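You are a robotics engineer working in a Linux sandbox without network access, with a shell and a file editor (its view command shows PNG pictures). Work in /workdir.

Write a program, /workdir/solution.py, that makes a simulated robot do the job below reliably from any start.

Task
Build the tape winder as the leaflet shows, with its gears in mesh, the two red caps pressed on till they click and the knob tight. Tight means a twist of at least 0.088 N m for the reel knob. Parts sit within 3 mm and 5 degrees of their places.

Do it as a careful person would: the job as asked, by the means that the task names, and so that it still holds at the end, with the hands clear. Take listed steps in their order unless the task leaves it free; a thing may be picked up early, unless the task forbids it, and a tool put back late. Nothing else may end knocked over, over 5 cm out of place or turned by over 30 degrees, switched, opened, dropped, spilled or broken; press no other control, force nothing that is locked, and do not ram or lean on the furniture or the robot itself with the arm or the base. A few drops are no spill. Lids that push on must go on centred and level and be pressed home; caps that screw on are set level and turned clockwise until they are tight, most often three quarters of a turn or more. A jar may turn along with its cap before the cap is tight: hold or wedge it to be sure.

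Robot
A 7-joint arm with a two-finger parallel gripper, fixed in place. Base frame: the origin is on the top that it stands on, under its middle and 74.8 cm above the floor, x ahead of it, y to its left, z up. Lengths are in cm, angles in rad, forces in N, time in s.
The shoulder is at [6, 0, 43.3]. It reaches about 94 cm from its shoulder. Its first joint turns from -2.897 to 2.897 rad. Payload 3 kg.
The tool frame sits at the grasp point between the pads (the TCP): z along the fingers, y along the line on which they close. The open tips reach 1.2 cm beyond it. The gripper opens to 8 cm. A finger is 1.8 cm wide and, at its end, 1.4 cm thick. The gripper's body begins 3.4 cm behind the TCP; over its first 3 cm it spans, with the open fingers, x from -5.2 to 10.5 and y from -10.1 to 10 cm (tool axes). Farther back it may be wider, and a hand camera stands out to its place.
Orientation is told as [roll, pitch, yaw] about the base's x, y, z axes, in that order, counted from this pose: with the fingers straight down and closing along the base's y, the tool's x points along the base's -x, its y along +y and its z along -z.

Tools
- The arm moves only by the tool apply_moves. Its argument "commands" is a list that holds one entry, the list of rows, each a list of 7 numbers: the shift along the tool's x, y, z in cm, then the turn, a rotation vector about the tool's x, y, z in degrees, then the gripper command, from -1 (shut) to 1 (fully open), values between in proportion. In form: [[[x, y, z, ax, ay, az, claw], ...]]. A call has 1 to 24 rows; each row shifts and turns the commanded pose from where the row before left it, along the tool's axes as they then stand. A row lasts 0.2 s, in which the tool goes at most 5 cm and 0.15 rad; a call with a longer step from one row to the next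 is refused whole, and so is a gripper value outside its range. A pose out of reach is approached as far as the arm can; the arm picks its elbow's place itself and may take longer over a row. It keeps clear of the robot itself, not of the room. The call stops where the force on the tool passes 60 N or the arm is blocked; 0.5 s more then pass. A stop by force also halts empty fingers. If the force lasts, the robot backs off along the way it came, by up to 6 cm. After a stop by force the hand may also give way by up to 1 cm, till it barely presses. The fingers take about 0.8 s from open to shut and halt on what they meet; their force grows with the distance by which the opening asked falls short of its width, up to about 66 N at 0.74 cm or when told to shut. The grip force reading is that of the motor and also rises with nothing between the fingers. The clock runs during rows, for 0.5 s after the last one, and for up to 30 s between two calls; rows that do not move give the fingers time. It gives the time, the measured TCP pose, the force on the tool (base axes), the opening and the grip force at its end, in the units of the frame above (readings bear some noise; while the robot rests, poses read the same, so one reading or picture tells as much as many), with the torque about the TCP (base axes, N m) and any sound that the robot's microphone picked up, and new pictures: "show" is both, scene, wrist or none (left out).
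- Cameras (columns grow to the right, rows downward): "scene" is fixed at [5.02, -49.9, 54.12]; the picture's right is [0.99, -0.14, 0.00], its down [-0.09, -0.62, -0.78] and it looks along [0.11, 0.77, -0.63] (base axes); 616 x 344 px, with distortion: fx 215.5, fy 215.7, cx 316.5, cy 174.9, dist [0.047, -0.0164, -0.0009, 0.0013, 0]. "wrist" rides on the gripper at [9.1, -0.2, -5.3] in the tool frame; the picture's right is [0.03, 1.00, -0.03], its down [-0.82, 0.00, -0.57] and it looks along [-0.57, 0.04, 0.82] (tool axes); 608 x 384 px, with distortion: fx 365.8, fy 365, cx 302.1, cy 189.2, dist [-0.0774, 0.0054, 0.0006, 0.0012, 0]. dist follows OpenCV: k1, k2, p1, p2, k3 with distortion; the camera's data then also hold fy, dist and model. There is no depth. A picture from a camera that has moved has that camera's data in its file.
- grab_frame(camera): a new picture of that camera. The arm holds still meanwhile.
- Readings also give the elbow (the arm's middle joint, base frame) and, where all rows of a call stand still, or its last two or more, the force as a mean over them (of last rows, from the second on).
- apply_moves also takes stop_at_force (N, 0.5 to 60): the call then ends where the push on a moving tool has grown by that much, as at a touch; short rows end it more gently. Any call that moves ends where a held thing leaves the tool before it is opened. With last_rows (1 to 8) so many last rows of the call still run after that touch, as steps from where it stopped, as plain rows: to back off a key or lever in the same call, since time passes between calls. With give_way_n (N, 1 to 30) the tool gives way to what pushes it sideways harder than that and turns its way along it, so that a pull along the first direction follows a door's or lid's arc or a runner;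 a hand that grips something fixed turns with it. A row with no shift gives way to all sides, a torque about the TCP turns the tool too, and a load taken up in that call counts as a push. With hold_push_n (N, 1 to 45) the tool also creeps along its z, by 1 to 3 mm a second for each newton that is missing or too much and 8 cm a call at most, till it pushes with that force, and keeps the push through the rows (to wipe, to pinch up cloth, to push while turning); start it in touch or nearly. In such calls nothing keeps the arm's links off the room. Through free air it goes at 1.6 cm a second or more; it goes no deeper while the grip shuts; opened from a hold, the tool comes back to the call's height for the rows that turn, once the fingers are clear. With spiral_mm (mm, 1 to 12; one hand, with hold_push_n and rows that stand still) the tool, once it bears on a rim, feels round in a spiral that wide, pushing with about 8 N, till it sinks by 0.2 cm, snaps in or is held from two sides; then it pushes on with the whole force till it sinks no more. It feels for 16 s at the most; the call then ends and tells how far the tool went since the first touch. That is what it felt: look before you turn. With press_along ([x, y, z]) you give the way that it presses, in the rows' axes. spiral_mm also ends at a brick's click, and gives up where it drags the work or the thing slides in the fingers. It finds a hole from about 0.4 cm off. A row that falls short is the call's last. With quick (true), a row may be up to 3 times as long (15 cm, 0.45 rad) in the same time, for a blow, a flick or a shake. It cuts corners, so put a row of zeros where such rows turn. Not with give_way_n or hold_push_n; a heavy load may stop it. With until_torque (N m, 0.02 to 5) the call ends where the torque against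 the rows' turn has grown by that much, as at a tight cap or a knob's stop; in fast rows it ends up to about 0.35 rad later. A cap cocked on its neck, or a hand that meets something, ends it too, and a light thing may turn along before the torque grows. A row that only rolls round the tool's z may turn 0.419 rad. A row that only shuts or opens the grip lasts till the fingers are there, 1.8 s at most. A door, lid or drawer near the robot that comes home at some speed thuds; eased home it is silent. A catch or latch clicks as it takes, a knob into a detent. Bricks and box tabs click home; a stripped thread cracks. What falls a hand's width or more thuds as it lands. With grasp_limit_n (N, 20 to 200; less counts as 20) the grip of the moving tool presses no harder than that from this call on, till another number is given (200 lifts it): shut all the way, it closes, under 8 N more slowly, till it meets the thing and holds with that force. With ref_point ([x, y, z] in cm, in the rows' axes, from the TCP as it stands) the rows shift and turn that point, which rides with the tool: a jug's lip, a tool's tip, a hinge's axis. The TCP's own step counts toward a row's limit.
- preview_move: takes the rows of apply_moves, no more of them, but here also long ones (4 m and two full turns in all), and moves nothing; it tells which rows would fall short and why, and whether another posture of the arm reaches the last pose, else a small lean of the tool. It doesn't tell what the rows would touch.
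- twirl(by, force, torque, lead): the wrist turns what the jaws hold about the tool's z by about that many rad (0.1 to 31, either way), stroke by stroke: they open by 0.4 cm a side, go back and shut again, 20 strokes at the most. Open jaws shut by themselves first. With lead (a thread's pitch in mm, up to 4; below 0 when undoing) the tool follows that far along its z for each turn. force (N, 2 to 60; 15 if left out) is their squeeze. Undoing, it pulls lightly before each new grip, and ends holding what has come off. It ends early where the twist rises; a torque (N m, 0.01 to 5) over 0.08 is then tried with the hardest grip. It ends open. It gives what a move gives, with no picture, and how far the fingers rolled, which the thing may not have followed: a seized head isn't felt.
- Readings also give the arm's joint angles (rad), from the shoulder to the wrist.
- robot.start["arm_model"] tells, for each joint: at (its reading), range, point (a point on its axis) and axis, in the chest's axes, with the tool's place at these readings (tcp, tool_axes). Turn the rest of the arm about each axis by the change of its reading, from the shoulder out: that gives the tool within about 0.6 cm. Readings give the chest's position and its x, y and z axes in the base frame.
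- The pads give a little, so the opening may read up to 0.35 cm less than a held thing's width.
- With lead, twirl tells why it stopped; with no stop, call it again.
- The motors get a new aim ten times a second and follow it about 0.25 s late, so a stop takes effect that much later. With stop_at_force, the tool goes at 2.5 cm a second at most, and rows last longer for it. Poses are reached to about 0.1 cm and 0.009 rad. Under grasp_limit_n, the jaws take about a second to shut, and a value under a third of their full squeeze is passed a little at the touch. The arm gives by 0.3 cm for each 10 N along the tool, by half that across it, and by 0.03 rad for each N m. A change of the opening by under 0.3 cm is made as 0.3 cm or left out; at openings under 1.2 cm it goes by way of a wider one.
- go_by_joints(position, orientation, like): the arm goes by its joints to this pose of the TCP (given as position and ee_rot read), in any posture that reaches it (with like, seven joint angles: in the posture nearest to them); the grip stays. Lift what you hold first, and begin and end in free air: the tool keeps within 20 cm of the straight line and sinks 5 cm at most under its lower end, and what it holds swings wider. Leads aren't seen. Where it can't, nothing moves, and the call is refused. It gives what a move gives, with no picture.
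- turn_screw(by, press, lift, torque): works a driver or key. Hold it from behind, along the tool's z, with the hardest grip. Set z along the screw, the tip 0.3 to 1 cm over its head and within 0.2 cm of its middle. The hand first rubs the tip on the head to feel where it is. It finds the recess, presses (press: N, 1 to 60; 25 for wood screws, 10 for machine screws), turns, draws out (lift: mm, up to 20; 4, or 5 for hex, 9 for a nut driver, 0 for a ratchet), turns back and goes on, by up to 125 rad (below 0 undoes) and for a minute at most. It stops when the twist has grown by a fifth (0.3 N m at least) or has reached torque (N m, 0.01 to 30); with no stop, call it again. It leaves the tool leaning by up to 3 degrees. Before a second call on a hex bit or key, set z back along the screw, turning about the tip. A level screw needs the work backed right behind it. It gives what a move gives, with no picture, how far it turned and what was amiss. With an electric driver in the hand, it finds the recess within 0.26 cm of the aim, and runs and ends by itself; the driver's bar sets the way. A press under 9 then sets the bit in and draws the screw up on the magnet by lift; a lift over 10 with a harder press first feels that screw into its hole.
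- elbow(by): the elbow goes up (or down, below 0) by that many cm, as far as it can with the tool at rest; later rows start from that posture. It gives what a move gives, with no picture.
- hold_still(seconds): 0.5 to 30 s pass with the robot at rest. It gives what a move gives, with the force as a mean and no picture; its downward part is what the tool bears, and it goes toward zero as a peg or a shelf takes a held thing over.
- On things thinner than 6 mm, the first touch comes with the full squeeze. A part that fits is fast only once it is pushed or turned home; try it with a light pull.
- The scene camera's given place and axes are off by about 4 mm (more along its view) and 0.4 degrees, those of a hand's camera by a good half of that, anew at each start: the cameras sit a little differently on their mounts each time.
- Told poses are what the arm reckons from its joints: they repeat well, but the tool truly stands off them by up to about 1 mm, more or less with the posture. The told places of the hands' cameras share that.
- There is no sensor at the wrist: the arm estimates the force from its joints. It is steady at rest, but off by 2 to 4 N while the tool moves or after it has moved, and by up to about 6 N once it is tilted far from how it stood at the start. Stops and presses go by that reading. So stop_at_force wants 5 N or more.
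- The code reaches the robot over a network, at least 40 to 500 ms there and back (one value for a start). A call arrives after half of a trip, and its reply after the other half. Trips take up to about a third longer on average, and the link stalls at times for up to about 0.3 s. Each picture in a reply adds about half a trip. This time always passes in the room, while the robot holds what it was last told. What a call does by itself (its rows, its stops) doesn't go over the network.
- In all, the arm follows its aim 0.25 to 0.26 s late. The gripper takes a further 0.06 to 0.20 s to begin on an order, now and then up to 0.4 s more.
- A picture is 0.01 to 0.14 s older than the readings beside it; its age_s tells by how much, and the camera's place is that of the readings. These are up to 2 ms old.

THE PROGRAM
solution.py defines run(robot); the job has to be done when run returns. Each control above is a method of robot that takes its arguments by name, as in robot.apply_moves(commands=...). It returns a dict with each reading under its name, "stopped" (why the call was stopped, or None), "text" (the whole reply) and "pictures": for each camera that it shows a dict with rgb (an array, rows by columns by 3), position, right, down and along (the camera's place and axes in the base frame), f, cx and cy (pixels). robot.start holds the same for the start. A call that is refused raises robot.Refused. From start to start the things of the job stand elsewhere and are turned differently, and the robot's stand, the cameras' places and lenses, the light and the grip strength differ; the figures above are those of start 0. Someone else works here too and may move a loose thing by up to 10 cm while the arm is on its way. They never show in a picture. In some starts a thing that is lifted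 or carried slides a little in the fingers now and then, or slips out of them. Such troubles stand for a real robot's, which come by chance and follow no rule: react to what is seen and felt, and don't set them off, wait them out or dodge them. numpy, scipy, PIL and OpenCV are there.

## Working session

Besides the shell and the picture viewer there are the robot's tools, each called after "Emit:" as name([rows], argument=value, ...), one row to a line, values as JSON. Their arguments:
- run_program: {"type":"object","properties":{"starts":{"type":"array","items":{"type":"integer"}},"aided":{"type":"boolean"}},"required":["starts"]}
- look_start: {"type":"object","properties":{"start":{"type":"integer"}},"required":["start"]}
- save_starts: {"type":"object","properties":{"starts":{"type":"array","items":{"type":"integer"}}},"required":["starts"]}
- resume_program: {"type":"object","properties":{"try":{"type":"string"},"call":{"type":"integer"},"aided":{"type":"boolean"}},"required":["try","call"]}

Start 0 reads:
time_s: 0.0
position: [48.67, -23.42, 31.43]
ee_rot: [0.0, 0.0, -0.002]
wrist_force: [0.0, 0.0, 0.0]
wrist_torque: [0.0, 0.0, 0.0]
gripper_width: 7.99
gripper_force: 0.1
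joint angles: [-0.49, -0.01, -0.012, 2.414, 0.0, 0.737, -0.501]
elbow: [13.01, -3.79, 75.0]
chest position: [-0.01, -0.0, 43.3]
chest axes: [[1.0, -0.0004, 0.0], [0.0004, 1.0, 0.0], [0.0, 0.0, 1.0]]
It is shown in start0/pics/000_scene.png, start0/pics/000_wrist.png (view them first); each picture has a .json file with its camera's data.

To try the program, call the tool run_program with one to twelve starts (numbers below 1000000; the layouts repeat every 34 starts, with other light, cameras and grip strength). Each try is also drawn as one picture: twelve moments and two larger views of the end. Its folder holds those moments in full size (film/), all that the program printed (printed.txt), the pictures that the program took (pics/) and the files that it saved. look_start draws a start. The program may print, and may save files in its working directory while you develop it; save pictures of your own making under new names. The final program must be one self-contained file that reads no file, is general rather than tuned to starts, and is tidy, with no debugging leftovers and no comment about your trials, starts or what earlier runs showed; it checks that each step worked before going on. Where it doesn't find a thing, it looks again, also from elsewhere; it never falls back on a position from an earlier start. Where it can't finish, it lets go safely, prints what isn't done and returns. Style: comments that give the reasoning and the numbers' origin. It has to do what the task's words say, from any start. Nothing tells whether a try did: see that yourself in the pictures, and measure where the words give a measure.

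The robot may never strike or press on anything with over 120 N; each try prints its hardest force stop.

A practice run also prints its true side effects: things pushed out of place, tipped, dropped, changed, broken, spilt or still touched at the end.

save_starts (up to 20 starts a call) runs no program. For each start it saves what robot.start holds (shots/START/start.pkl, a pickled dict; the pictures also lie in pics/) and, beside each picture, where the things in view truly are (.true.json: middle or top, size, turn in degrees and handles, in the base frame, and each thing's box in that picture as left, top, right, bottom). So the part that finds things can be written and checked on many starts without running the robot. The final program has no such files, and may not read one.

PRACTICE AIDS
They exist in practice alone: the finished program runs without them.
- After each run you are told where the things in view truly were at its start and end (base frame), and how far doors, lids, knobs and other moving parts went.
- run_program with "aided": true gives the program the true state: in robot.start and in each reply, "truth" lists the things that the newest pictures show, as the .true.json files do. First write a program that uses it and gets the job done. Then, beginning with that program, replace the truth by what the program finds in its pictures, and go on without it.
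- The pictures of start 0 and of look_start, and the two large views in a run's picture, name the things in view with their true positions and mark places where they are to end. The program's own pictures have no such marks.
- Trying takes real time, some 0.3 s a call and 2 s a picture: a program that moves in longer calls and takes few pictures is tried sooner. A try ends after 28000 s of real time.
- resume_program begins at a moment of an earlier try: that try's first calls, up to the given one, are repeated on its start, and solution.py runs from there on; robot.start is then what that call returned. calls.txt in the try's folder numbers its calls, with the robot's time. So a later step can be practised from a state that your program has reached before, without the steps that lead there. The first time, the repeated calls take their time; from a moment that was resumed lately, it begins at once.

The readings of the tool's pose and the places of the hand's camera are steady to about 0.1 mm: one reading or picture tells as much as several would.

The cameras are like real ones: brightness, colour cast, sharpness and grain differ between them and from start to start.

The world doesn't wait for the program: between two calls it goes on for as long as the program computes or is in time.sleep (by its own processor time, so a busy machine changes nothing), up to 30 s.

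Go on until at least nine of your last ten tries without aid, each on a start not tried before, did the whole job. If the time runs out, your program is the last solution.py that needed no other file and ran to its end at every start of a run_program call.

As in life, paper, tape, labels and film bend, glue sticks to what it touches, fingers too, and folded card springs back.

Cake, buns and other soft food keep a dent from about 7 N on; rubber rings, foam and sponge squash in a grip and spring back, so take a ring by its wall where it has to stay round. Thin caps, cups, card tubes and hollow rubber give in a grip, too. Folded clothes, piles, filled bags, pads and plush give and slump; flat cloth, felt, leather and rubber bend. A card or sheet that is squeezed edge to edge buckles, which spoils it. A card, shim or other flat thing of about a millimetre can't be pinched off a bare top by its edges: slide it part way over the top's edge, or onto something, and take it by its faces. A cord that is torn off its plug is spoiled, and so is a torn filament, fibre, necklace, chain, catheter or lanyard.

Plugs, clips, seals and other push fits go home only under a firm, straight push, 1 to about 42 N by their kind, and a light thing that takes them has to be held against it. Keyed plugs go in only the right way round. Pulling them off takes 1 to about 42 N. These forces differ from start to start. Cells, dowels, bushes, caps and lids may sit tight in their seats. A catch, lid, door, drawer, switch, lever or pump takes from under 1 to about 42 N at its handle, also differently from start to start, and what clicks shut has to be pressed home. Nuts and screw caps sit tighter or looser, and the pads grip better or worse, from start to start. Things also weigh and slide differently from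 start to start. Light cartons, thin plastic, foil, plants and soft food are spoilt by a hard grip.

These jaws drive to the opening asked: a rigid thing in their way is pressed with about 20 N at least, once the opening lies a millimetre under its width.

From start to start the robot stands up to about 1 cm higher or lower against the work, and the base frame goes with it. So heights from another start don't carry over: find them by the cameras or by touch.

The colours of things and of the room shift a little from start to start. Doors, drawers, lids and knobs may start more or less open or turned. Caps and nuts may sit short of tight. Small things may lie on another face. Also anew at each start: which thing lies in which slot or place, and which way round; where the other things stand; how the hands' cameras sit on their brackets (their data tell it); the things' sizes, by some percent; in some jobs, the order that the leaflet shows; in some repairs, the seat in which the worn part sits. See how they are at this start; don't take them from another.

```bash
cd /workdir && ls -laR . | head -50 && cat start0/pics/*.json; nproc; free -g; python3 -c "import cv2, scipy, numpy; print(cv2.__version__, scipy.__version__, numpy.__version__)"
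```

```text
.:
total 16
drwxr-xr-x  4 agent agent 4096 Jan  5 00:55 .
drwxr-xr-x 22 root  root  4096 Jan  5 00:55 ..
drwxr-xr-x  2 agent agent 4096 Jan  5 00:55 pics
drwxr-xr-x  3 agent agent 4096 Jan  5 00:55 start0

./pics:
total 8
drwxr-xr-x 2 agent agent 4096 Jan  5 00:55 .
drwxr-xr-x 4 agent agent 4096 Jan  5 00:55 ..

./start0:
total 12
drwxr-xr-x 3 agent agent 4096 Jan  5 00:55 .
drwxr-xr-x 4 agent agent 4096 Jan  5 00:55 ..
drwxr-xr-x 2 agent agent 4096 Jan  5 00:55 pics

./start0/pics:
total 636
drwxr-xr-x 2 agent agent   4096 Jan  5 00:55 .
drwxr-xr-x 3 agent agent   4096 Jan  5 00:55 ..
-rw-r--r-- 1 agent agent    270 Jan  1  1970 000_scene.json
-rw-r--r-- 1 agent agent 281505 Jan  1  1970 000_scene.png
-rw-r--r-- 1 agent agent    272 Jan  1  1970 000_wrist.json
-rw-r--r-- 1 agent agent 352243 Jan  1  1970 000_wrist.png
{"position": [5.02, -49.9, 54.12], "right": [0.9896, -0.144, 0.0], "down": [-0.0903, -0.621, -0.7786], "along": [0.1121, 0.7705, -0.6275], "f": 215.5, "cx": 316.5, "cy": 174.9, "fy": 215.7, "dist": [0.047, -0.0164, -0.0009, 0.0013, 0], "model": "radial", "age_s": 0.107}{"position": [39.62, -23.61, 36.75], "right": [-0.0237, 0.9991, 0.034], "down": [0.824, 0.0003, 0.5666], "along": [0.5661, 0.0415, -0.8233], "f": 365.8, "cx": 302.1, "cy": 189.2, "fy": 365.0, "dist": [-0.0774, 0.0054, 0.0006, 0.0012, 0], "model": "radial", "age_s": 0.104}2
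               total        used        free      shared  buff/cache   available
Mem:               3           0           3           0           0           3
Swap:              0           0           0
4.12.0 1.16.1 2.3.5
```

View /workdir/start0/pics/000_scene.png

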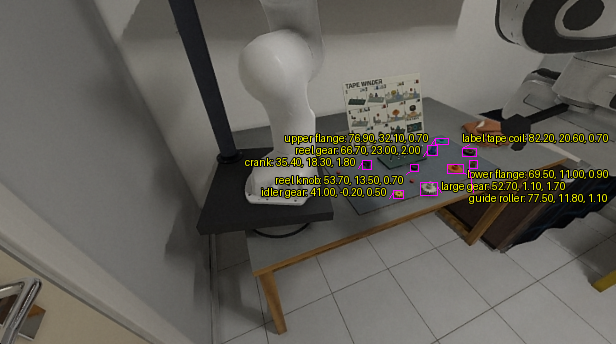

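View /workdir/start0/pics/000_wrist.png

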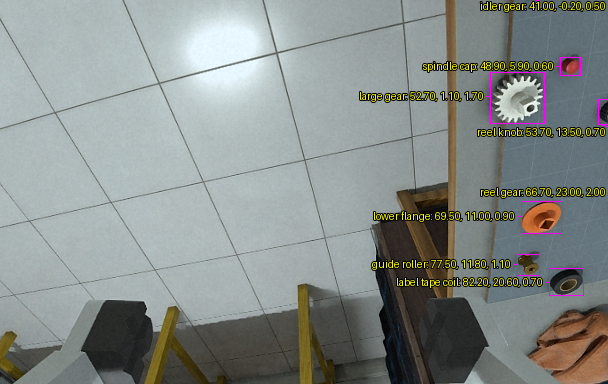

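Emit:
save_starts(starts=[0,1,2,3,4,5,6,7,8,9,10,11,12,13,14,15,16,17,18,19])

```text
shots/0: start.pkl, pics/000_scene.true.json, pics/000_wrist.true.json
shots/1: start.pkl, pics/000_scene.true.json, pics/000_wrist.true.json
shots/2: start.pkl, pics/000_scene.true.json, pics/000_wrist.true.json
shots/3: start.pkl, pics/000_scene.true.json, pics/000_wrist.true.json
shots/4: start.pkl, pics/000_scene.true.json, pics/000_wrist.true.json
shots/5: start.pkl, pics/000_scene.true.json, pics/000_wrist.true.json
shots/6: start.pkl, pics/000_scene.true.json, pics/000_wrist.true.json
shots/7: start.pkl, pics/000_scene.true.json, pics/000_wrist.true.json
shots/8: start.pkl, pics/000_scene.true.json, pics/000_wrist.true.json
shots/9: start.pkl, pics/000_scene.true.json, pics/000_wrist.true.json
shots/10: start.pkl, pics/000_scene.true.json, pics/000_wrist.true.json
shots/11: start.pkl, pics/000_scene.true.json, pics/000_wrist.true.json
shots/12: start.pkl, pics/000_scene.true.json, pics/000_wrist.true.json
shots/13: start.pkl, pics/000_scene.true.json, pics/000_wrist.true.json
shots/14: start.pkl, pics/000_scene.true.json, pics/000_wrist.true.json
shots/15: start.pkl, pics/000_scene.true.json, pics/000_wrist.true.json
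shots/16: start.pkl, pics/000_scene.true.json, pics/000_wrist.true.json
shots/17: start.pkl, pics/000_scene.true.json, pics/000_wrist.true.json
shots/18: start.pkl, pics/000_scene.true.json, pics/000_wrist.true.json
shots/19: start.pkl, pics/000_scene.true.json, pics/000_wrist.true.json
```

Emit:
look_start(start=1)

```text
time_s: 0.0
position: [17.94, 35.4, 26.7]
ee_rot: [0.0, 0.0, 0.0]
wrist_force: [0.0, 0.0, 0.0]
wrist_torque: [0.0, 0.0, 0.0]
gripper_width: 8.0
gripper_force: 0.0
joint angles: [1.229, -0.208, 0.017, 2.803, 0.007, 0.548, 1.241]
elbow: [6.4, 1.48, 75.89]
chest position: [0.02, 0.0, 43.31]
chest axes: [[1.0, -0.0002, 0.0], [0.0002, 1.0, 0.0], [0.0, 0.0, 1.0]]
pictures: runs/002_start1/pics/000_scene.png, runs/002_start1/pics/000_wrist.png
```

```bash
cd /workdir && cat shots/0/pics/000_scene.true.json; echo; cat shots/0/pics/000_wrist.true.json; echo; ls shots/0/pics; python3 -c "
import pickle
d=pickle.load(open('shots/0/start.pkl','rb'))
for k,v in d.items():
    if k!='pictures': print(k,v)
for k,v in d['pictures'].items():
    print(k,{a:(b if a!='rgb' else b.shape) for a,b in v.items()})
"
```

```text
{"time_s": 0.0, "things": [{"name": "large gear", "centre": [52.7, 1.1, 1.7], "size": [5.3, 5.3, 3.3], "yaw": 29.0, "tilt": 0, "foot_top_z": [0.0, 3.3], "box": [420, 182, 437, 195]}, {"name": "idler gear", "centre": [41.0, -0.2, 0.5], "size": [3.4, 3.4, 1.0], "yaw": 166.0, "tilt": 0, "foot_top_z": [0.0, 1.0], "box": [393, 190, 403, 198]}, {"name": "reel gear", "centre": [66.7, 23.0, 2.0], "size": [3.4, 3.4, 3.8], "yaw": 175.0, "tilt": 0, "foot_top_z": [0.0, 3.9], "box": [427, 145, 437, 155]}, {"name": "crank", "centre": [35.4, 18.3, 1.8], "size": [4.8, 2.6, 3.4], "yaw": 95.0, "tilt": 0, "foot_top_z": [0.0, 3.5], "box": [362, 160, 371, 169]}, {"name":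 "lower flange", "centre": [69.5, 11.0, 0.9], "size": [5.4, 5.4, 1.6], "yaw": 170.0, "tilt": 0, "foot_top_z": [0.0, 1.7], "box": [447, 164, 463, 173]}, {"name": "label tape coil", "centre": [82.2, 20.6, 0.7], "size": [4.6, 4.6, 1.3], "yaw": -39.0, "tilt": 0, "foot_top_z": [0.0, 1.4], "box": [462, 148, 476, 156]}, {"name": "upper flange", "centre": [76.9, 32.1, 0.7], "size": [5.4, 5.4, 1.2], "yaw": -170.0, "tilt": 0, "foot_top_z": [0.0, 1.3], "box": [435, 138, 448, 144]}, {"name": "guide roller", "centre": [77.5, 11.8, 1.1], "size": [2.1, 2.1, 2.1], "yaw": -137.0, "tilt": 0, "foot_top_z": [0.0, 2.1], "box": [469, 160, 477, 168]}, {"name": "spindle cap", "centre": [48.9, 5.9, 0.6], "size": [1.4, 1.4, 1.1], "yaw": -152.0, "tilt": 0, "foot_top_z": [0.0, 1.2]}, {"name": "reel knob", "centre": [53.7, 13.5, 0.7], "size": [2.7, 2.7, 1.3], "yaw": 65.0, "tilt": 0, "foot_top_z": [0.0, 1.4], "box": [410, 164, 418, 171]}]}
{"time_s": 0.0, "things": [{"name": "large gear", "centre": [52.7, 1.1, 1.7], "size": [5.3, 5.3, 3.3], "yaw": 29.0, "tilt": 0, "foot_top_z": [0.0, 3.3], "box": [490, 72, 544, 123]}, {"name": "idler gear", "centre": [41.0, -0.2, 0.5], "size": [3.4, 3.4, 1.0], "yaw": 166.0, "tilt": 0, "foot_top_z": [0.0, 1.0], "box": [524, -13, 554, -2]}, {"name": "reel gear", "centre": [66.7, 23.0, 2.0], "size": [3.4, 3.4, 3.8], "yaw": 175.0, "tilt": 0, "foot_top_z": [0.0, 3.9], "box": [614, 195, 622, 213]}, {"name": "crank", "centre": [35.4, 18.3, 1.8], "size": [4.8, 2.6, 3.4], "yaw": 95.0, "tilt": 0, "foot_top_z": [0.0, 3.5]}, {"name": "lower flange", "centre": [69.5, 11.0, 0.9], "size": [5.4, 5.4, 1.6], "yaw": 170.0, "tilt": 0, "foot_top_z": [0.0, 1.7], "box": [521, 201, 561, 233]}, {"name": "label tape coil", "centre": [82.2, 20.6, 0.7], "size": [4.6, 4.6, 1.3], "yaw": -39.0, "tilt":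 0, "foot_top_z": [0.0, 1.4], "box": [549, 268, 583, 295]}, {"name": "upper flange", "centre": [76.9, 32.1, 0.7], "size": [5.4, 5.4, 1.2], "yaw": -170.0, "tilt": 0, "foot_top_z": [0.0, 1.3]}, {"name": "guide roller", "centre": [77.5, 11.8, 1.1], "size": [2.1, 2.1, 2.1], "yaw": -137.0, "tilt": 0, "foot_top_z": [0.0, 2.1], "box": [517, 254, 539, 275]}, {"name": "spindle cap", "centre": [48.9, 5.9, 0.6], "size": [1.4, 1.4, 1.1], "yaw": -152.0, "tilt": 0, "foot_top_z": [0.0, 1.2], "box": [560, 57, 580, 75]}, {"name": "reel knob", "centre": [53.7, 13.5, 0.7], "size": [2.7, 2.7, 1.3], "yaw": 65.0, "tilt": 0, "foot_top_z": [0.0, 1.4], "box": [598, 99, 621, 124]}]}
000_scene.json
000_scene.png
000_scene.true.json
000_wrist.json
000_wrist.png
000_wrist.true.json
stopped None
text time_s: 0.0
position: [48.67, -23.42, 31.43]
ee_rot: [0.0, 0.0, -0.002]
wrist_force: [0.0, 0.0, 0.0]
wrist_torque: [0.0, 0.0, 0.0]
gripper_width: 7.99
gripper_force: 0.1
joint angles: [-0.49, -0.01, -0.012, 2.414, 0.0, 0.737, -0.501]
elbow: [13.01, -3.79, 75.0]
chest position: [-0.01, -0.0, 43.3]
chest axes: [[1.0, -0.0004, 0.0], [0.0004, 1.0, 0.0], [0.0, 0.0, 1.0]]
time_s 0.0
position [48.67, -23.42, 31.43]
ee_rot [0.0, 0.0, -0.002]
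wrist_force [0.0, 0.0, 0.0]
wrist_torque [0.0, 0.0, 0.0]
gripper_width 7.99
gripper_force 0.1
joint angles [-0.49, -0.01, -0.012, 2.414, 0.0, 0.737, -0.501]
elbow [13.01, -3.79, 75.0]
chest position [-0.01, -0.0, 43.3]
chest axes [[1.0, -0.0004, 0.0], [0.0004, 1.0, 0.0], [0.0, 0.0, 1.0]]
arm_model {'at': [-0.48956, -0.01012, -0.01222, 2.41414, 0.00052, 0.7374, -0.50108], 'range': [[-2.86234, 2.86234], [-1.72788, 1.72788], [-2.86234, 2.86234], [0.10472, 3.03687], [-2.86234, 2.86234], [-0.57596, 3.12414], [-3.64774, 2.07694]], 'point': [[6.0, 0.0, 0.0], [6.0, 0.0, 0.0], [5.72, 0.15, 31.6], [12.95, -3.82, 31.69], [40.95, -19.17, 8.81], [40.95, -19.17, 8.81], [48.67, -23.4, -1.88]], 'axis': [[0.0, 0.0, 1.0], [0.4703, 0.8825, 0.0], [-0.0089, 0.0047, 1.0], [0.4809, 0.8768, 0.0001], [0.5897, -0.3234, -0.7401], [0.4813, 0.8766, 0.0005], [0.0004, 0.0003, -1.0]], 'slides': [False, False, False, False, False, False, False], 'tcp': [48.67, -23.4, -11.88], 'tool_axes': [[-1.0, 0.001, -0.0004], [0.0011, 1.0, 0.0003], [0.0004, 0.0003, -1.0]]}
scene {'position': array([  5.02, -49.9 ,  54.12]), 'right': array([ 0.9896, -0.144 ,  0.    ]), 'down': array([-0.0903, -0.621 , -0.7786]), 'along': array([ 0.1121,  0.7705, -0.6275]), 'f': 215.5, 'cx': 316.5, 'cy': 174.9, 'fy': 215.7, 'dist': array([ 0.047 , -0.0164, -0.0009,  0.0013,  0.    ]), 'model': 'radial', 'age_s': 0.107, 'rgb': (344, 616, 3)}
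wrist {'position': array([ 39.62, -23.61,  36.75]), 'right': array([-0.0237,  0.9991,  0.034 ]), 'down': array([8.240e-01, 3.000e-04, 5.666e-01]), 'along': array([ 0.5661,  0.0415, -0.8233]), 'f': 365.8, 'cx': 302.1, 'cy': 189.2, 'fy': 365.0, 'dist': array([-0.0774,  0.0054,  0.0006,  0.0012,  0.    ]), 'model': 'radial', 'age_s': 0.104, 'rgb': (384, 608, 3)}
```

View /workdir/runs/002_start1/pics/000_scene.png

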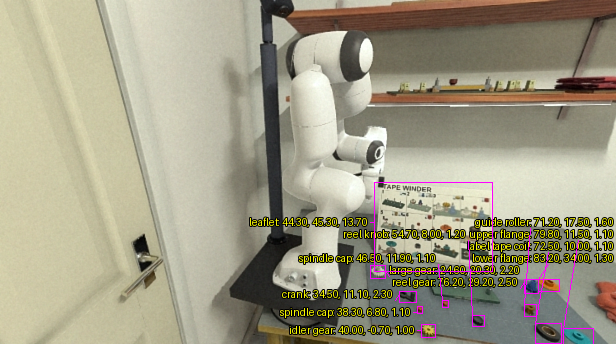

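View /workdir/runs/002_start1/pics/000_wrist.png

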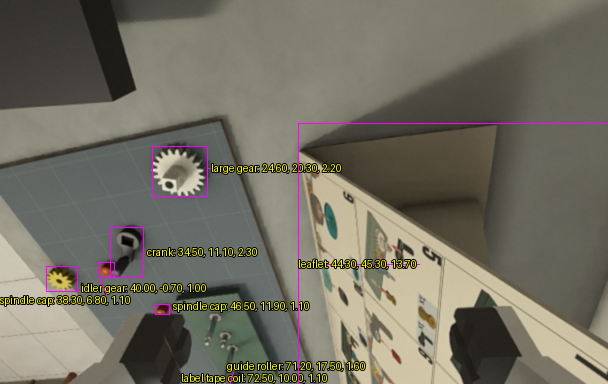

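Emit:
save_starts(starts=[20,21,22,23,24,25,26,27,28,29,30,31,32,33,34,35,68])

```text
shots/20: start.pkl, pics/000_scene.true.json, pics/000_wrist.true.json
shots/21: start.pkl, pics/000_scene.true.json, pics/000_wrist.true.json
shots/22: start.pkl, pics/000_scene.true.json, pics/000_wrist.true.json
shots/23: start.pkl, pics/000_scene.true.json, pics/000_wrist.true.json
shots/24: start.pkl, pics/000_scene.true.json, pics/000_wrist.true.json
shots/25: start.pkl, pics/000_scene.true.json, pics/000_wrist.true.json
shots/26: start.pkl, pics/000_scene.true.json, pics/000_wrist.true.json
shots/27: start.pkl, pics/000_scene.true.json, pics/000_wrist.true.json
shots/28: start.pkl, pics/000_scene.true.json, pics/000_wrist.true.json
shots/29: start.pkl, pics/000_scene.true.json, pics/000_wrist.true.json
shots/30: start.pkl, pics/000_scene.true.json, pics/000_wrist.true.json
shots/31: start.pkl, pics/000_scene.true.json, pics/000_wrist.true.json
shots/32: start.pkl, pics/000_scene.true.json, pics/000_wrist.true.json
shots/33: start.pkl, pics/000_scene.true.json, pics/000_wrist.true.json
shots/34: start.pkl, pics/000_scene.true.json, pics/000_wrist.true.json
shots/35: start.pkl, pics/000_scene.true.json, pics/000_wrist.true.json
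shots/68: start.pkl, pics/000_scene.true.json, pics/000_wrist.true.json
```

```bash
cd /workdir && mkdir -p dev && cat > dev/survey.py <<'E'
import pickle,json,numpy as np,cv2
S=list(range(36))+[68]
for s in S:
    d=pickle.load(open(f'shots/{s}/start.pkl','rb'))
    th={}
    for c in('scene','wrist'):
        for t in json.load(open(f'shots/{s}/pics/000_{c}.true.json'))['things']:
            th[(t['name'],tuple(t['centre']))]=t
    sc=d['pictures']['scene'];w=d['pictures']['wrist']
    print(s,d['position'],d['ee_rot'],'cam',sc['position'],sc['f'],sc['rgb'].shape,w['f'],w['rgb'].shape,len(th))
    if s in(0,1,2,3,34,68):
      for k,t in sorted(th.items()): print('    ',t['name'],t['centre'],t['size'],t['yaw'],t['tilt'],t['foot_top_z'])
ims=[pickle.load(open(f'shots/{s}/start.pkl','rb'))['pictures']['scene']['rgb'] for s in range(12)]
ims=[cv2.resize(i,(616,344)) for i in ims]
cv2.imwrite('dev/m.png',np.vstack([np.hstack(ims[i*3:i*3+3]) for i in range(4)])[:,:,::-1])
E
python3 dev/survey.py
```

```text
0 [48.67, -23.42, 31.43] [0.0, 0.0, -0.002] cam [  5.02 -49.9   54.12] 215.5 (344, 616, 3) 365.8 (384, 608, 3) 10
     crank [35.4, 18.3, 1.8] [4.8, 2.6, 3.4] 95.0 0 [0.0, 3.5]
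     guide roller [77.5, 11.8, 1.1] [2.1, 2.1, 2.1] -137.0 0 [0.0, 2.1]
     idler gear [41.0, -0.2, 0.5] [3.4, 3.4, 1.0] 166.0 0 [0.0, 1.0]
     label tape coil [82.2, 20.6, 0.7] [4.6, 4.6, 1.3] -39.0 0 [0.0, 1.4]
     large gear [52.7, 1.1, 1.7] [5.3, 5.3, 3.3] 29.0 0 [0.0, 3.3]
     lower flange [69.5, 11.0, 0.9] [5.4, 5.4, 1.6] 170.0 0 [0.0, 1.7]
     reel gear [66.7, 23.0, 2.0] [3.4, 3.4, 3.8] 175.0 0 [0.0, 3.9]
     reel knob [53.7, 13.5, 0.7] [2.7, 2.7, 1.3] 65.0 0 [0.0, 1.4]
     spindle cap [48.9, 5.9, 0.6] [1.4, 1.4, 1.1] -152.0 0 [0.0, 1.2]
     upper flange [76.9, 32.1, 0.7] [5.4, 5.4, 1.2] -170.0 0 [0.0, 1.3]
1 [17.94, 35.4, 26.7] [0.0, 0.0, 0.0] cam [ 21.97 -64.89  70.55] 253.9 (344, 616, 3) 329.2 (384, 608, 3) 12
     crank [34.5, 11.1, 2.3] [5.1, 2.7, 3.7] 156.0 0 [0.5, 4.1]
     guide roller [71.2, 17.5, 1.6] [2.2, 2.2, 2.2] -33.0 0 [0.5, 2.7]
     idler gear [40.0, -0.7, 1.0] [3.6, 3.6, 1.0] -92.0 0 [0.5, 1.5]
     label tape coil [72.5, 10.0, 1.1] [4.9, 4.9, 1.4] 134.0 0 [0.4, 1.9]
     large gear [24.6, 20.3, 2.2] [5.6, 5.6, 3.4] 78.0 0 [0.5, 3.9]
     leaflet [44.3, 45.3, 13.7] [44.6, 20.5, 28.2] 6.0 0 [-0.4, 27.8]
     lower flange [83.2, 34.0, 1.3] [5.7, 5.7, 1.7] 43.0 0 [0.5, 2.2]
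     reel gear [76.2, 29.2, 2.5] [3.6, 3.6, 4.1] 72.0 0 [0.5, 4.5]
     reel knob [54.7, 8.0, 1.2] [2.8, 2.8, 1.4] 129.0 0 [0.5, 1.9]
     spindle cap [38.3, 6.8, 1.1] [1.5, 1.5, 1.2] 116.0 0 [0.5, 1.7]
     spindle cap [46.5, 11.9, 1.1] [1.5, 1.5, 1.2] -58.0 0 [0.5, 1.7]
     upper flange [79.8, 11.5, 1.1] [5.7, 5.7, 1.3] 22.0 0 [0.5, 1.8]
2 [21.88, -49.5, 27.91] [0.0, 0.002, -0.002] cam [ 40.04 -64.99  70.38] 211.7 (344, 616, 3) 334.6 (384, 608, 3) 12
     crank [21.0, -8.8, 2.1] [5.0, 2.7, 3.6] 175.0 0 [0.3, 3.9]
     guide roller [54.1, -40.9, 1.4] [2.2, 2.2, 2.2] -32.0 0 [0.3, 2.5]
     idler gear [20.7, -22.9, 0.8] [3.5, 3.5, 1.0] 60.0 0 [0.3, 1.3]
     label tape coil [49.2, -38.2, 1.0] [4.8, 4.8, 1.3] 110.0 0 [0.3, 1.8]
     large gear [31.2, -5.7, 2.0] [5.5, 5.5, 3.4] -136.0 0 [0.3, 3.7]
     lower flange [68.4, -28.0, 1.2] [5.6, 5.6, 1.7] 116.0 0 [0.3, 2.0]
     reel gear [30.5, -33.3, 2.3] [3.5, 3.5, 4.0] -120.0 0 [0.3, 4.3]
     reel knob [40.5, -34.6, 1.0] [2.8, 2.8, 1.4] 64.0 0 [0.3, 1.7]
     spindle cap [23.4, -27.4, 0.9] [1.5, 1.5, 1.2] 37.0 0 [0.3, 1.5]
     spindle cap [37.2, -28.0, 0.9] [1.5, 1.5, 1.2] -153.0 0 [0.3, 1.5]
     upper flange [62.7, -49.3, 0.7] [5.6, 5.6, 1.3] 2.0 11 [-0.7, 2.0]
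     work board [40.0, -23.4, -0.1] [64.1, 28.9, 0.8] -37.0 0 [-0.5, 0.3]
3 [9.06, -51.77, 25.64] [0.0, 0.0, 0.0] cam [ 39.99 -64.92  54.72] 175.3 (344, 616, 3) 331.4 (384, 608, 3) 13
     crank [5.7, -37.5, 2.3] [4.7, 2.5, 3.3] 145.0 0 [0.7, 4.0]
     guide roller [40.3, -64.4, 1.7] [2.0, 2.0, 2.0] -169.0 0 [0.7, 2.7]
     idler gear [17.3, -57.2, 1.1] [3.2, 3.2, 0.9] -155.0 0 [0.7, 1.6]
     label tape coil [48.2, -52.5, 1.1] [4.4, 4.4, 1.3] -19.0 20 [-0.3, 2.5]
     large gear [16.6, -26.4, 2.2] [5.1, 5.1, 3.2] -59.0 0 [0.7, 3.8]
     lower flange [51.4, -60.2, 1.4] [5.2, 5.2, 1.6] 115.0 0 [0.7, 2.2]
     reel gear [36.5, -52.7, 2.5] [3.2, 3.2, 3.7] -167.0 0 [0.7, 4.4]
     reel knob [15.2, -44.0, 1.3] [2.6, 2.6, 1.3] 111.0 0 [0.7, 2.0]
     spindle cap [8.9, -48.0, 0.4] [1.4, 1.4, 1.1] 7.0 0 [-0.2, 0.9]
     spindle cap [22.9, -50.8, 1.2] [1.4, 1.4, 1.1] -38.0 0 [0.7, 1.8]
     upper flange [21.2, -65.3, 1.1] [5.2, 5.2, 1.2] -148.0 17 [-0.2, 2.5]
     winder base [27.7, -39.2, 4.3] [18.5, 8.3, 7.2] -57.0 0 [0.7, 7.9]
     work board [23.7, -41.8, 0.2] [65.9, 28.5, 0.8] -57.0 0 [-0.2, 0.7]
4 [21.67, -46.12, 25.75] [0.0, 0.0, 0.0] cam [ 39.99 -64.96  54.29] 216.7 (344, 616, 3) 334.4 (384, 608, 3) 13
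5 [50.79, 23.57, 27.19] [0.0, 0.0, 0.0] cam [  4.99 -49.9   70.08] 274.3 (344, 616, 3) 340.5 (384, 608, 3) 14
6 [28.06, 31.3, 29.14] [0.0, 0.0, 0.0] cam [ 40.04 -49.9   54.62] 266.4 (344, 616, 3) 328.6 (384, 608, 3) 14
7 [31.1, -36.61, 32.39] [0.0, -0.002, 0.0] cam [  5.08 -50.    54.42] 240.7 (344, 616, 3) 342.7 (384, 608, 3) 14
8 [20.85, 39.96, 32.67] [0.0, 0.0, 0.0] cam [ 39.95 -49.94  70.31] 253.1 (344, 616, 3) 292.1 (384, 608, 3) 14
9 [0.47, -54.5, 24.68] [0.0, 0.0, 0.002] cam [ 21.97 -64.96  54.44] 184.2 (344, 616, 3) 330.5 (384, 608, 3) 13
10 [54.24, -14.12, 25.93] [0.0, -0.002, 0.0] cam [ 39.95 -64.95  70.76] 216.0 (344, 616, 3) 302.8 (384, 608, 3) 13
11 [48.2, 5.67, 34.78] [0.0, 0.0, 0.0] cam [  4.99 -49.89  54.13] 197.7 (344, 616, 3) 302.2 (384, 608, 3) 14
12 [30.41, -34.28, 24.27] [0.0, 0.0, 0.002] cam [  5.08 -64.94  54.23] 201.9 (344, 616, 3) 302.7 (384, 608, 3) 14
13 [42.09, 15.55, 28.75] [0.0, 0.0, 0.0] cam [  5.09 -49.98  70.2 ] 273.7 (344, 616, 3) 307.5 (384, 608, 3) 14
14 [27.8, 44.08, 31.14] [0.0, 0.0, 0.0] cam [ 40.05 -49.89  54.3 ] 290.0 (344, 616, 3) 281.0 (384, 608, 3) 14
15 [53.3, -17.04, 24.56] [0.0, 0.0, 0.0] cam [ 22.06 -49.97  70.32] 286.7 (344, 616, 3) 342.4 (384, 608, 3) 14
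16 [39.68, 37.88, 34.98] [0.0, 0.0, 0.0] cam [ 39.99 -49.91  70.46] 246.6 (344, 616, 3) 307.2 (384, 608, 3) 14
17 [44.51, -14.82, 33.06] [0.0, 0.0, 0.0] cam [ 5.04 49.89 54.38] 237.3 (344, 616, 3) 306.3 (384, 608, 3) 14
18 [12.79, -37.48, 29.12] [0.0, 0.0, 0.0] cam [ 40.   -64.93  54.89] 262.3 (344, 616, 3) 289.4 (384, 608, 3) 13
19 [47.35, 12.64, 34.1] [0.0, 0.0, 0.0] cam [39.97 64.92 54.41] 199.5 (344, 616, 3) 363.8 (384, 608, 3) 12
20 [28.54, -33.77, 34.44] [0.0, 0.0, 0.0] cam [  5.09 -64.93  54.61] 215.8 (344, 616, 3) 329.4 (384, 608, 3) 13
21 [27.58, -43.6, 28.68] [-0.002, 0.0, -0.002] cam [  5.06 -49.97  54.52] 278.8 (344, 616, 3) 329.6 (384, 608, 3) 14
22 [39.31, -37.66, 33.64] [0.0, 0.0, 0.0] cam [  5.04 -64.98  70.43] 216.1 (344, 616, 3) 300.8 (384, 608, 3) 14
23 [51.01, 23.0, 27.33] [0.0, 0.0, 0.0] cam [ 39.96 -49.93  70.79] 242.4 (344, 616, 3) 338.9 (384, 608, 3) 14
24 [47.92, 7.22, 30.09] [-0.002, 0.002, 0.0] cam [22.08 49.97 54.89] 184.9 (344, 616, 3) 336.6 (384, 608, 3) 12
25 [40.8, 31.6, 28.75] [0.0, 0.0, 0.0] cam [ 39.99 -49.9   70.86] 243.0 (344, 616, 3) 278.3 (384, 608, 3) 14
26 [31.12, 42.38, 24.81] [0.0, 0.0, -0.002] cam [ 40.04 -49.9   70.16] 263.6 (344, 616, 3) 302.6 (384, 608, 3) 14
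27 [45.47, -16.91, 27.97] [0.0, 0.0, 0.0] cam [ 39.98 -64.91  53.94] 242.3 (344, 616, 3) 315.7 (384, 608, 3) 13
28 [34.58, 29.44, 25.84] [0.0, 0.0, 0.0] cam [  5.09 -64.96  54.38] 196.1 (344, 616, 3) 352.3 (384, 608, 3) 14
29 [52.15, -14.08, 25.56] [0.0, 0.0, 0.0] cam [ 40.04 -49.93  54.21] 274.9 (344, 616, 3) 307.4 (384, 608, 3) 14
30 [45.72, -16.27, 26.3] [0.0, 0.0, 0.0] cam [  5.05 -64.95  70.74] 270.3 (344, 616, 3) 293.6 (384, 608, 3) 14
31 [26.15, -39.09, 26.92] [0.0, 0.0, 0.0] cam [  5.07 -64.96  54.02] 262.2 (344, 616, 3) 351.6 (384, 608, 3) 13
32 [8.83, -53.03, 35.25] [0.0, 0.0, -0.002] cam [ 39.96 -64.94  54.72] 186.0 (344, 616, 3) 346.6 (384, 608, 3) 13
33 [43.0, 22.43, 33.87] [0.0, 0.0, 0.0] cam [  4.98 -64.91  70.48] 238.5 (344, 616, 3) 319.9 (384, 608, 3) 14
34 [45.41, 17.04, 34.06] [0.0, 0.0, 0.0] cam [  5.09 -49.95  70.12] 238.1 (344, 616, 3) 315.7 (384, 608, 3) 14
     crank [35.4, 18.3, 1.8] [4.8, 2.6, 3.4] 95.0 0 [0.0, 3.5]
     guide roller [77.5, 11.8, 1.1] [2.1, 2.1, 2.1] -137.0 0 [0.0, 2.1]
     idler gear [41.0, -0.2, 0.5] [3.4, 3.4, 1.0] 166.0 0 [0.0, 1.0]
     label tape coil [82.2, 20.6, 0.7] [4.6, 4.6, 1.3] -39.0 0 [0.0, 1.4]
     large gear [52.7, 1.1, 1.7] [5.3, 5.3, 3.3] 29.0 0 [0.0, 3.3]
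     leaflet [50.7, 44.2, 12.2] [41.2, 18.9, 26.0] 14.0 0 [-0.8, 25.2]
     lower flange [69.5, 11.0, 0.9] [5.4, 5.4, 1.6] 170.0 0 [0.0, 1.7]
     reel gear [66.7, 23.0, 2.0] [3.4, 3.4, 3.8] 175.0 0 [0.0, 3.9]
     reel knob [53.7, 13.5, 0.7] [2.7, 2.7, 1.3] 65.0 0 [0.0, 1.4]
     spindle cap [22.8, 14.7, 0.6] [1.4, 1.4, 1.1] -166.0 0 [0.0, 1.2]
     spindle cap [48.9, 5.9, 0.6] [1.4, 1.4, 1.1] -152.0 0 [0.0, 1.2]
     upper flange [76.9, 32.1, 0.7] [5.4, 5.4, 1.2] -170.0 0 [0.0, 1.3]
     winder base [51.6, 20.2, 3.8] [19.1, 8.6, 7.5] 14.0 0 [0.0, 7.5]
     work board [52.8, 15.5, -0.4] [64.9, 29.3, 0.8] 14.0 0 [-0.8, 0.0]
35 [46.55, -13.63, 29.39] [-0.002, 0.0, 0.0] cam [  5.1  -49.97  54.53] 222.1 (344, 616, 3) 342.9 (384, 608, 3) 13
68 [49.09, 0.58, 28.15] [0.0, 0.0, 0.001] cam [ 22.09 -64.92  54.16] 239.2 (344, 616, 3) 336.5 (384, 608, 3) 13
     crank [35.4, 18.3, 1.8] [4.8, 2.6, 3.4] 95.0 0 [0.0, 3.5]
     guide roller [77.5, 11.8, 1.1] [2.1, 2.1, 2.1] -137.0 0 [0.0, 2.1]
     idler gear [41.0, -0.2, 0.5] [3.4, 3.4, 1.0] 166.0 0 [0.0, 1.0]
     label tape coil [82.2, 20.6, 0.7] [4.6, 4.6, 1.3] -39.0 0 [0.0, 1.4]
     large gear [52.7, 1.1, 1.7] [5.3, 5.3, 3.3] 29.0 0 [0.0, 3.3]
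     lower flange [69.5, 11.0, 0.9] [5.4, 5.4, 1.6] 170.0 0 [0.0, 1.7]
     reel gear [66.7, 23.0, 2.0] [3.4, 3.4, 3.8] 175.0 0 [0.0, 3.9]
     reel knob [53.7, 13.5, 0.7] [2.7, 2.7, 1.3] 65.0 0 [0.0, 1.4]
     spindle cap [22.8, 14.7, 0.6] [1.4, 1.4, 1.1] -166.0 0 [0.0, 1.2]
     spindle cap [48.9, 5.9, 0.6] [1.4, 1.4, 1.1] -152.0 0 [0.0, 1.2]
     upper flange [76.9, 32.1, 0.7] [5.4, 5.4, 1.2] -170.0 0 [0.0, 1.3]
     winder base [51.6, 20.2, 3.8] [19.1, 8.6, 7.5] 14.0 0 [0.0, 7.5]
     work board [52.8, 15.5, -0.4] [64.9, 29.3, 0.8] 14.0 0 [-0.8, 0.0]
```

View /workdir/dev/m.png

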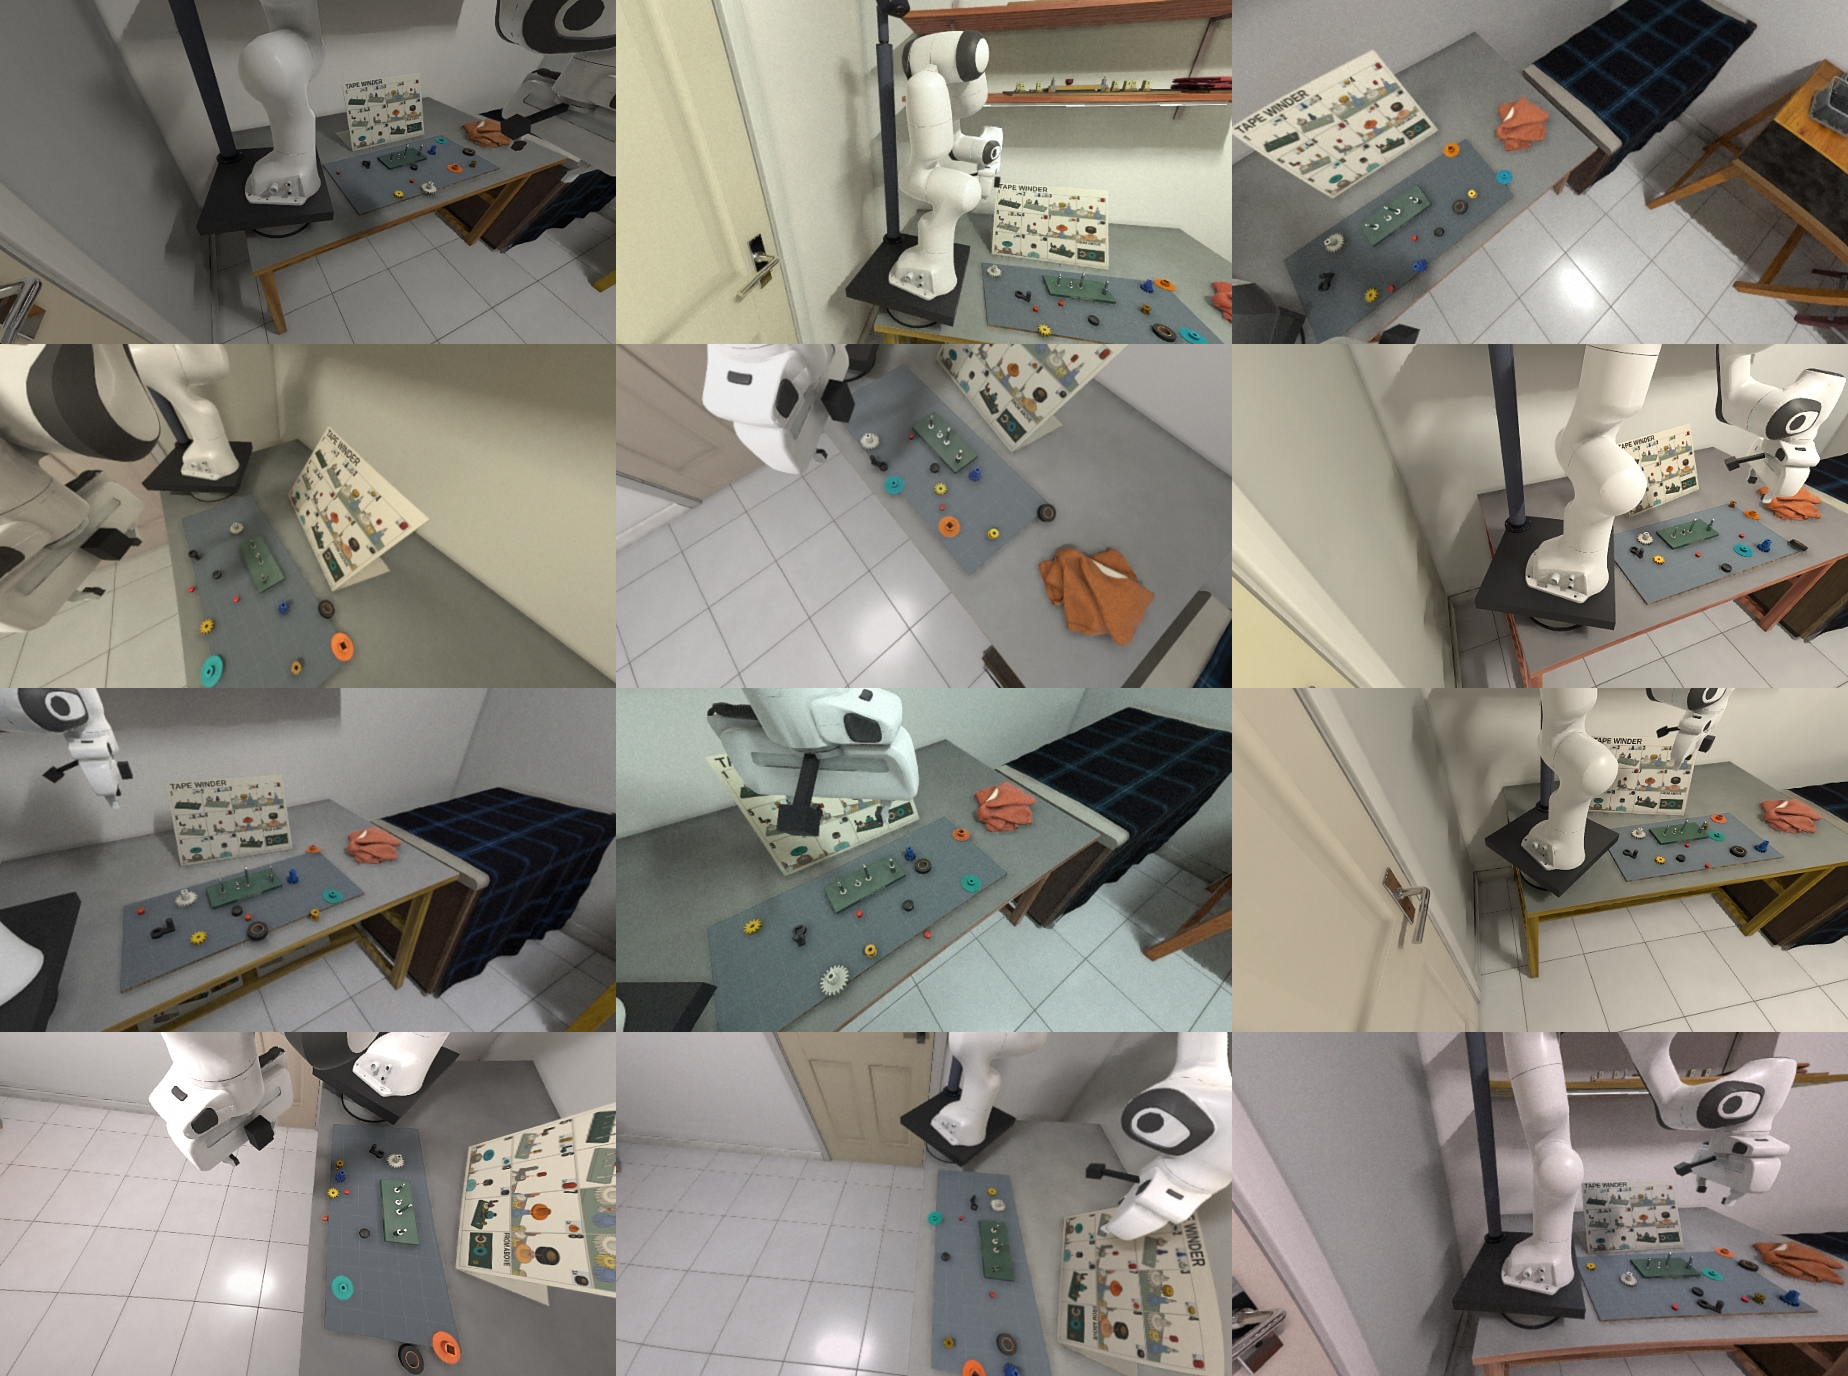

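```bash
cd /workdir && cat > dev/survey2.py <<'E'
import pickle,json,numpy as np,cv2
L={}
for s in list(range(36))+[68]:
    th=L.setdefault(s%34,{})
    for c in('scene','wrist'):
        for t in json.load(open(f'shots/{s}/pics/000_{c}.true.json'))['things']:
            th[(t['name'],tuple(t['centre']))]=t
pickle.dump(L,open('dev/layouts.pkl','wb'))
for s,th in L.items():
    T=list(th.values())
    g=lambda n:next((t for t in T if t['name']==n),None)
    b=g('winder base');w=g('work board');l=g('leaflet')
    out=f"{s} "
    if b: out+=f"base {b['centre']} {b['size']} {b['yaw']} "
    if l and b:
        a=np.radians(b['yaw']);d=np.array(l['centre'][:2])-b['centre'][:2]
        out+=f"leaf {np.round([d@[np.cos(a),np.sin(a)],d@[-np.sin(a),np.cos(a)]],1)} {l['size']} {l['yaw']}"
    P=[t for t in T if t['name'] not in('winder base','work board','leaflet')]
    r=[np.hypot(t['centre'][0]-6,t['centre'][1]) for t in P]
    out+=f" r {min(r):.0f}-{max(r):.0f} "
    out+=' '.join(f"{t['name']}:{t['tilt']}" for t in P if t['tilt'])
    print(out)
print(set(k for th in L.values() for t in th.values() for k in t))
E
python3 dev/survey2.py; pip list 2>/dev/null | head -60; which gcc g++ cc
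```

```text
0 base [51.6, 20.2, 3.8] [19.1, 8.6, 7.5] 14.0 leaf [ 4.9 23.5] [41.2, 18.9, 26.0] 14.0 r 22-79 
1 base [52.9, 20.8, 4.4] [20.3, 9.1, 7.9] 9.0 leaf [-4.7 25.5] [44.6, 20.5, 28.2] 6.0 r 28-84 
2  r 17-75 upper flange:11
3 base [27.7, -39.2, 4.3] [18.5, 8.3, 7.2] -57.0  r 28-75 label tape coil:20 upper flange:17
4 base [39.4, -27.3, 4.0] [19.3, 8.7, 7.5] -40.0  r 34-76 label tape coil:18
5 base [42.1, 32.4, 3.9] [20.1, 9.0, 7.8] 30.0 leaf [ 5.4 28.6] [40.8, 18.7, 25.8] 39.0 r 27-80 lower flange:13 label tape coil:24
6 base [53.8, 15.1, 4.7] [21.6, 9.7, 8.4] 1.0 leaf [ 5.9 28.3] [40.6, 18.6, 25.6] -10.0 r 26-82 lower flange:14
7 base [40.0, -30.3, 4.1] [19.1, 8.6, 7.4] -52.0 leaf [ 4.8 23.8] [41.9, 19.2, 26.4] -54.0 r 23-77 
8 base [28.3, 48.7, 4.3] [20.8, 9.4, 8.1] 54.0 leaf [-7.7 28. ] [44.6, 20.5, 28.2] 37.0 r 28-77 
9 base [31.8, -32.7, 4.2] [19.3, 8.7, 7.5] -53.0  r 22-76 
10 base [41.5, -27.4, 4.4] [18.9, 8.5, 7.4] -49.0 leaf [ 6.9 27.6] [39.4, 18.1, 24.9] -68.0 r 24-76 upper flange:17
11 base [49.0, 16.6, 4.1] [20.7, 9.3, 8.1] 10.0 leaf [-3.3 22.4] [44.2, 20.3, 27.9] 12.0 r 21-79 label tape coil:1
12 base [40.7, -24.9, 4.0] [20.1, 9.0, 7.8] -48.0 leaf [ 3.8 28. ] [40.5, 18.6, 25.6] -52.0 r 17-76 reel gear:16 label tape coil:14
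13 base [49.7, 22.6, 4.2] [21.0, 9.5, 8.2] 10.0 leaf [-2.  28.4] [44.6, 20.5, 28.2] 6.0 r 25-77 
14 base [33.7, 42.6, 4.1] [19.9, 8.9, 7.7] 36.0 leaf [11.6 22.8] [41.5, 19.0, 26.2] 31.0 r 28-80 label tape coil:17
15 base [42.3, -28.2, 4.4] [20.8, 9.4, 8.1] -49.0 leaf [-2.2 21.8] [41.1, 18.8, 25.9] -50.0 r 20-78 
16 base [38.3, 43.5, 4.5] [20.8, 9.4, 8.1] 41.0 leaf [-2.5 27.1] [42.2, 19.4, 26.7] 39.0 r 31-83 
17 base [45.9, -21.9, 4.3] [20.6, 9.3, 8.0] -39.0 leaf [ 2.  28.7] [40.5, 18.6, 25.6] -48.0 r 23-78 reel gear:18
18 base [41.2, -19.8, 4.8] [20.6, 9.2, 8.0] -33.0  r 16-73 
19 base [36.1, 38.8, 4.1] [19.4, 8.7, 7.6] 35.0  r 27-79 idler gear:21 label tape coil:19
20 base [45.0, -18.3, 4.7] [21.2, 9.5, 8.3] -37.0  r 21-76 label tape coil:16 upper flange:10
21 base [33.4, -39.2, 4.4] [20.0, 9.0, 7.8] -59.0 leaf [ 3.4 26.4] [40.8, 18.7, 25.8] -51.0 r 21-81 
22 base [35.4, -44.3, 4.1] [18.7, 8.4, 7.3] -59.0 leaf [-7.  26.5] [40.6, 18.6, 25.7] -73.0 r 29-84 
23 base [54.6, 19.4, 4.7] [20.2, 9.1, 7.9] 9.0 leaf [-10.2  21.1] [39.4, 18.0, 24.9] 8.0 r 25-84 label tape coil:22 upper flange:11
24  r 28-77 
25 base [48.8, 20.9, 4.4] [18.5, 8.3, 7.2] 11.0 leaf [13.2 24.2] [39.5, 18.1, 25.0] 18.0 r 32-79 idler gear:19 label tape coil:20
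26 base [32.5, 47.3, 3.9] [19.8, 8.9, 7.7] 49.0 leaf [ 8.  26.9] [41.7, 19.1, 26.4] 52.0 r 30-79 
27 base [53.7, 5.3, 3.6] [18.7, 8.4, 7.3] -5.0  r 26-80 label tape coil:26
28 base [54.5, 10.9, 4.0] [19.1, 8.6, 7.4] -2.0 leaf [-4.2 22.7] [41.2, 18.9, 26.0] 0.0 r 25-83 
29 base [43.5, -17.4, 4.1] [20.5, 9.2, 8.0] -35.0 leaf [ 2.2 21.7] [42.9, 19.7, 27.1] -35.0 r 15-72 
30 base [45.1, -30.7, 4.3] [18.8, 8.5, 7.3] -39.0 leaf [10.  26.9] [39.0, 17.9, 24.7] -23.0 r 31-81 
31 base [49.5, -26.2, 3.6] [18.5, 8.3, 7.2] -37.0  r 30-82 
32 base [29.7, -43.2, 4.9] [21.5, 9.7, 8.4] -58.0  r 27-80 
33 base [48.5, 11.8, 4.4] [20.4, 9.2, 7.9] -1.0 leaf [ 0.7 27.6] [40.9, 18.7, 25.8] 2.0 r 26-77 label tape coil:16
{'name', 'centre', 'foot_top_z', 'yaw', 'tilt', 'size', 'box'}which: no gcc in (/usr/local/sbin:/usr/local/bin:/usr/sbin:/usr/bin:/sbin:/bin)
which: no g++ in (/usr/local/sbin:/usr/local/bin:/usr/sbin:/usr/bin:/sbin:/bin)
which: no cc in (/usr/local/sbin:/usr/local/bin:/usr/sbin:/usr/bin:/sbin:/bin)
```

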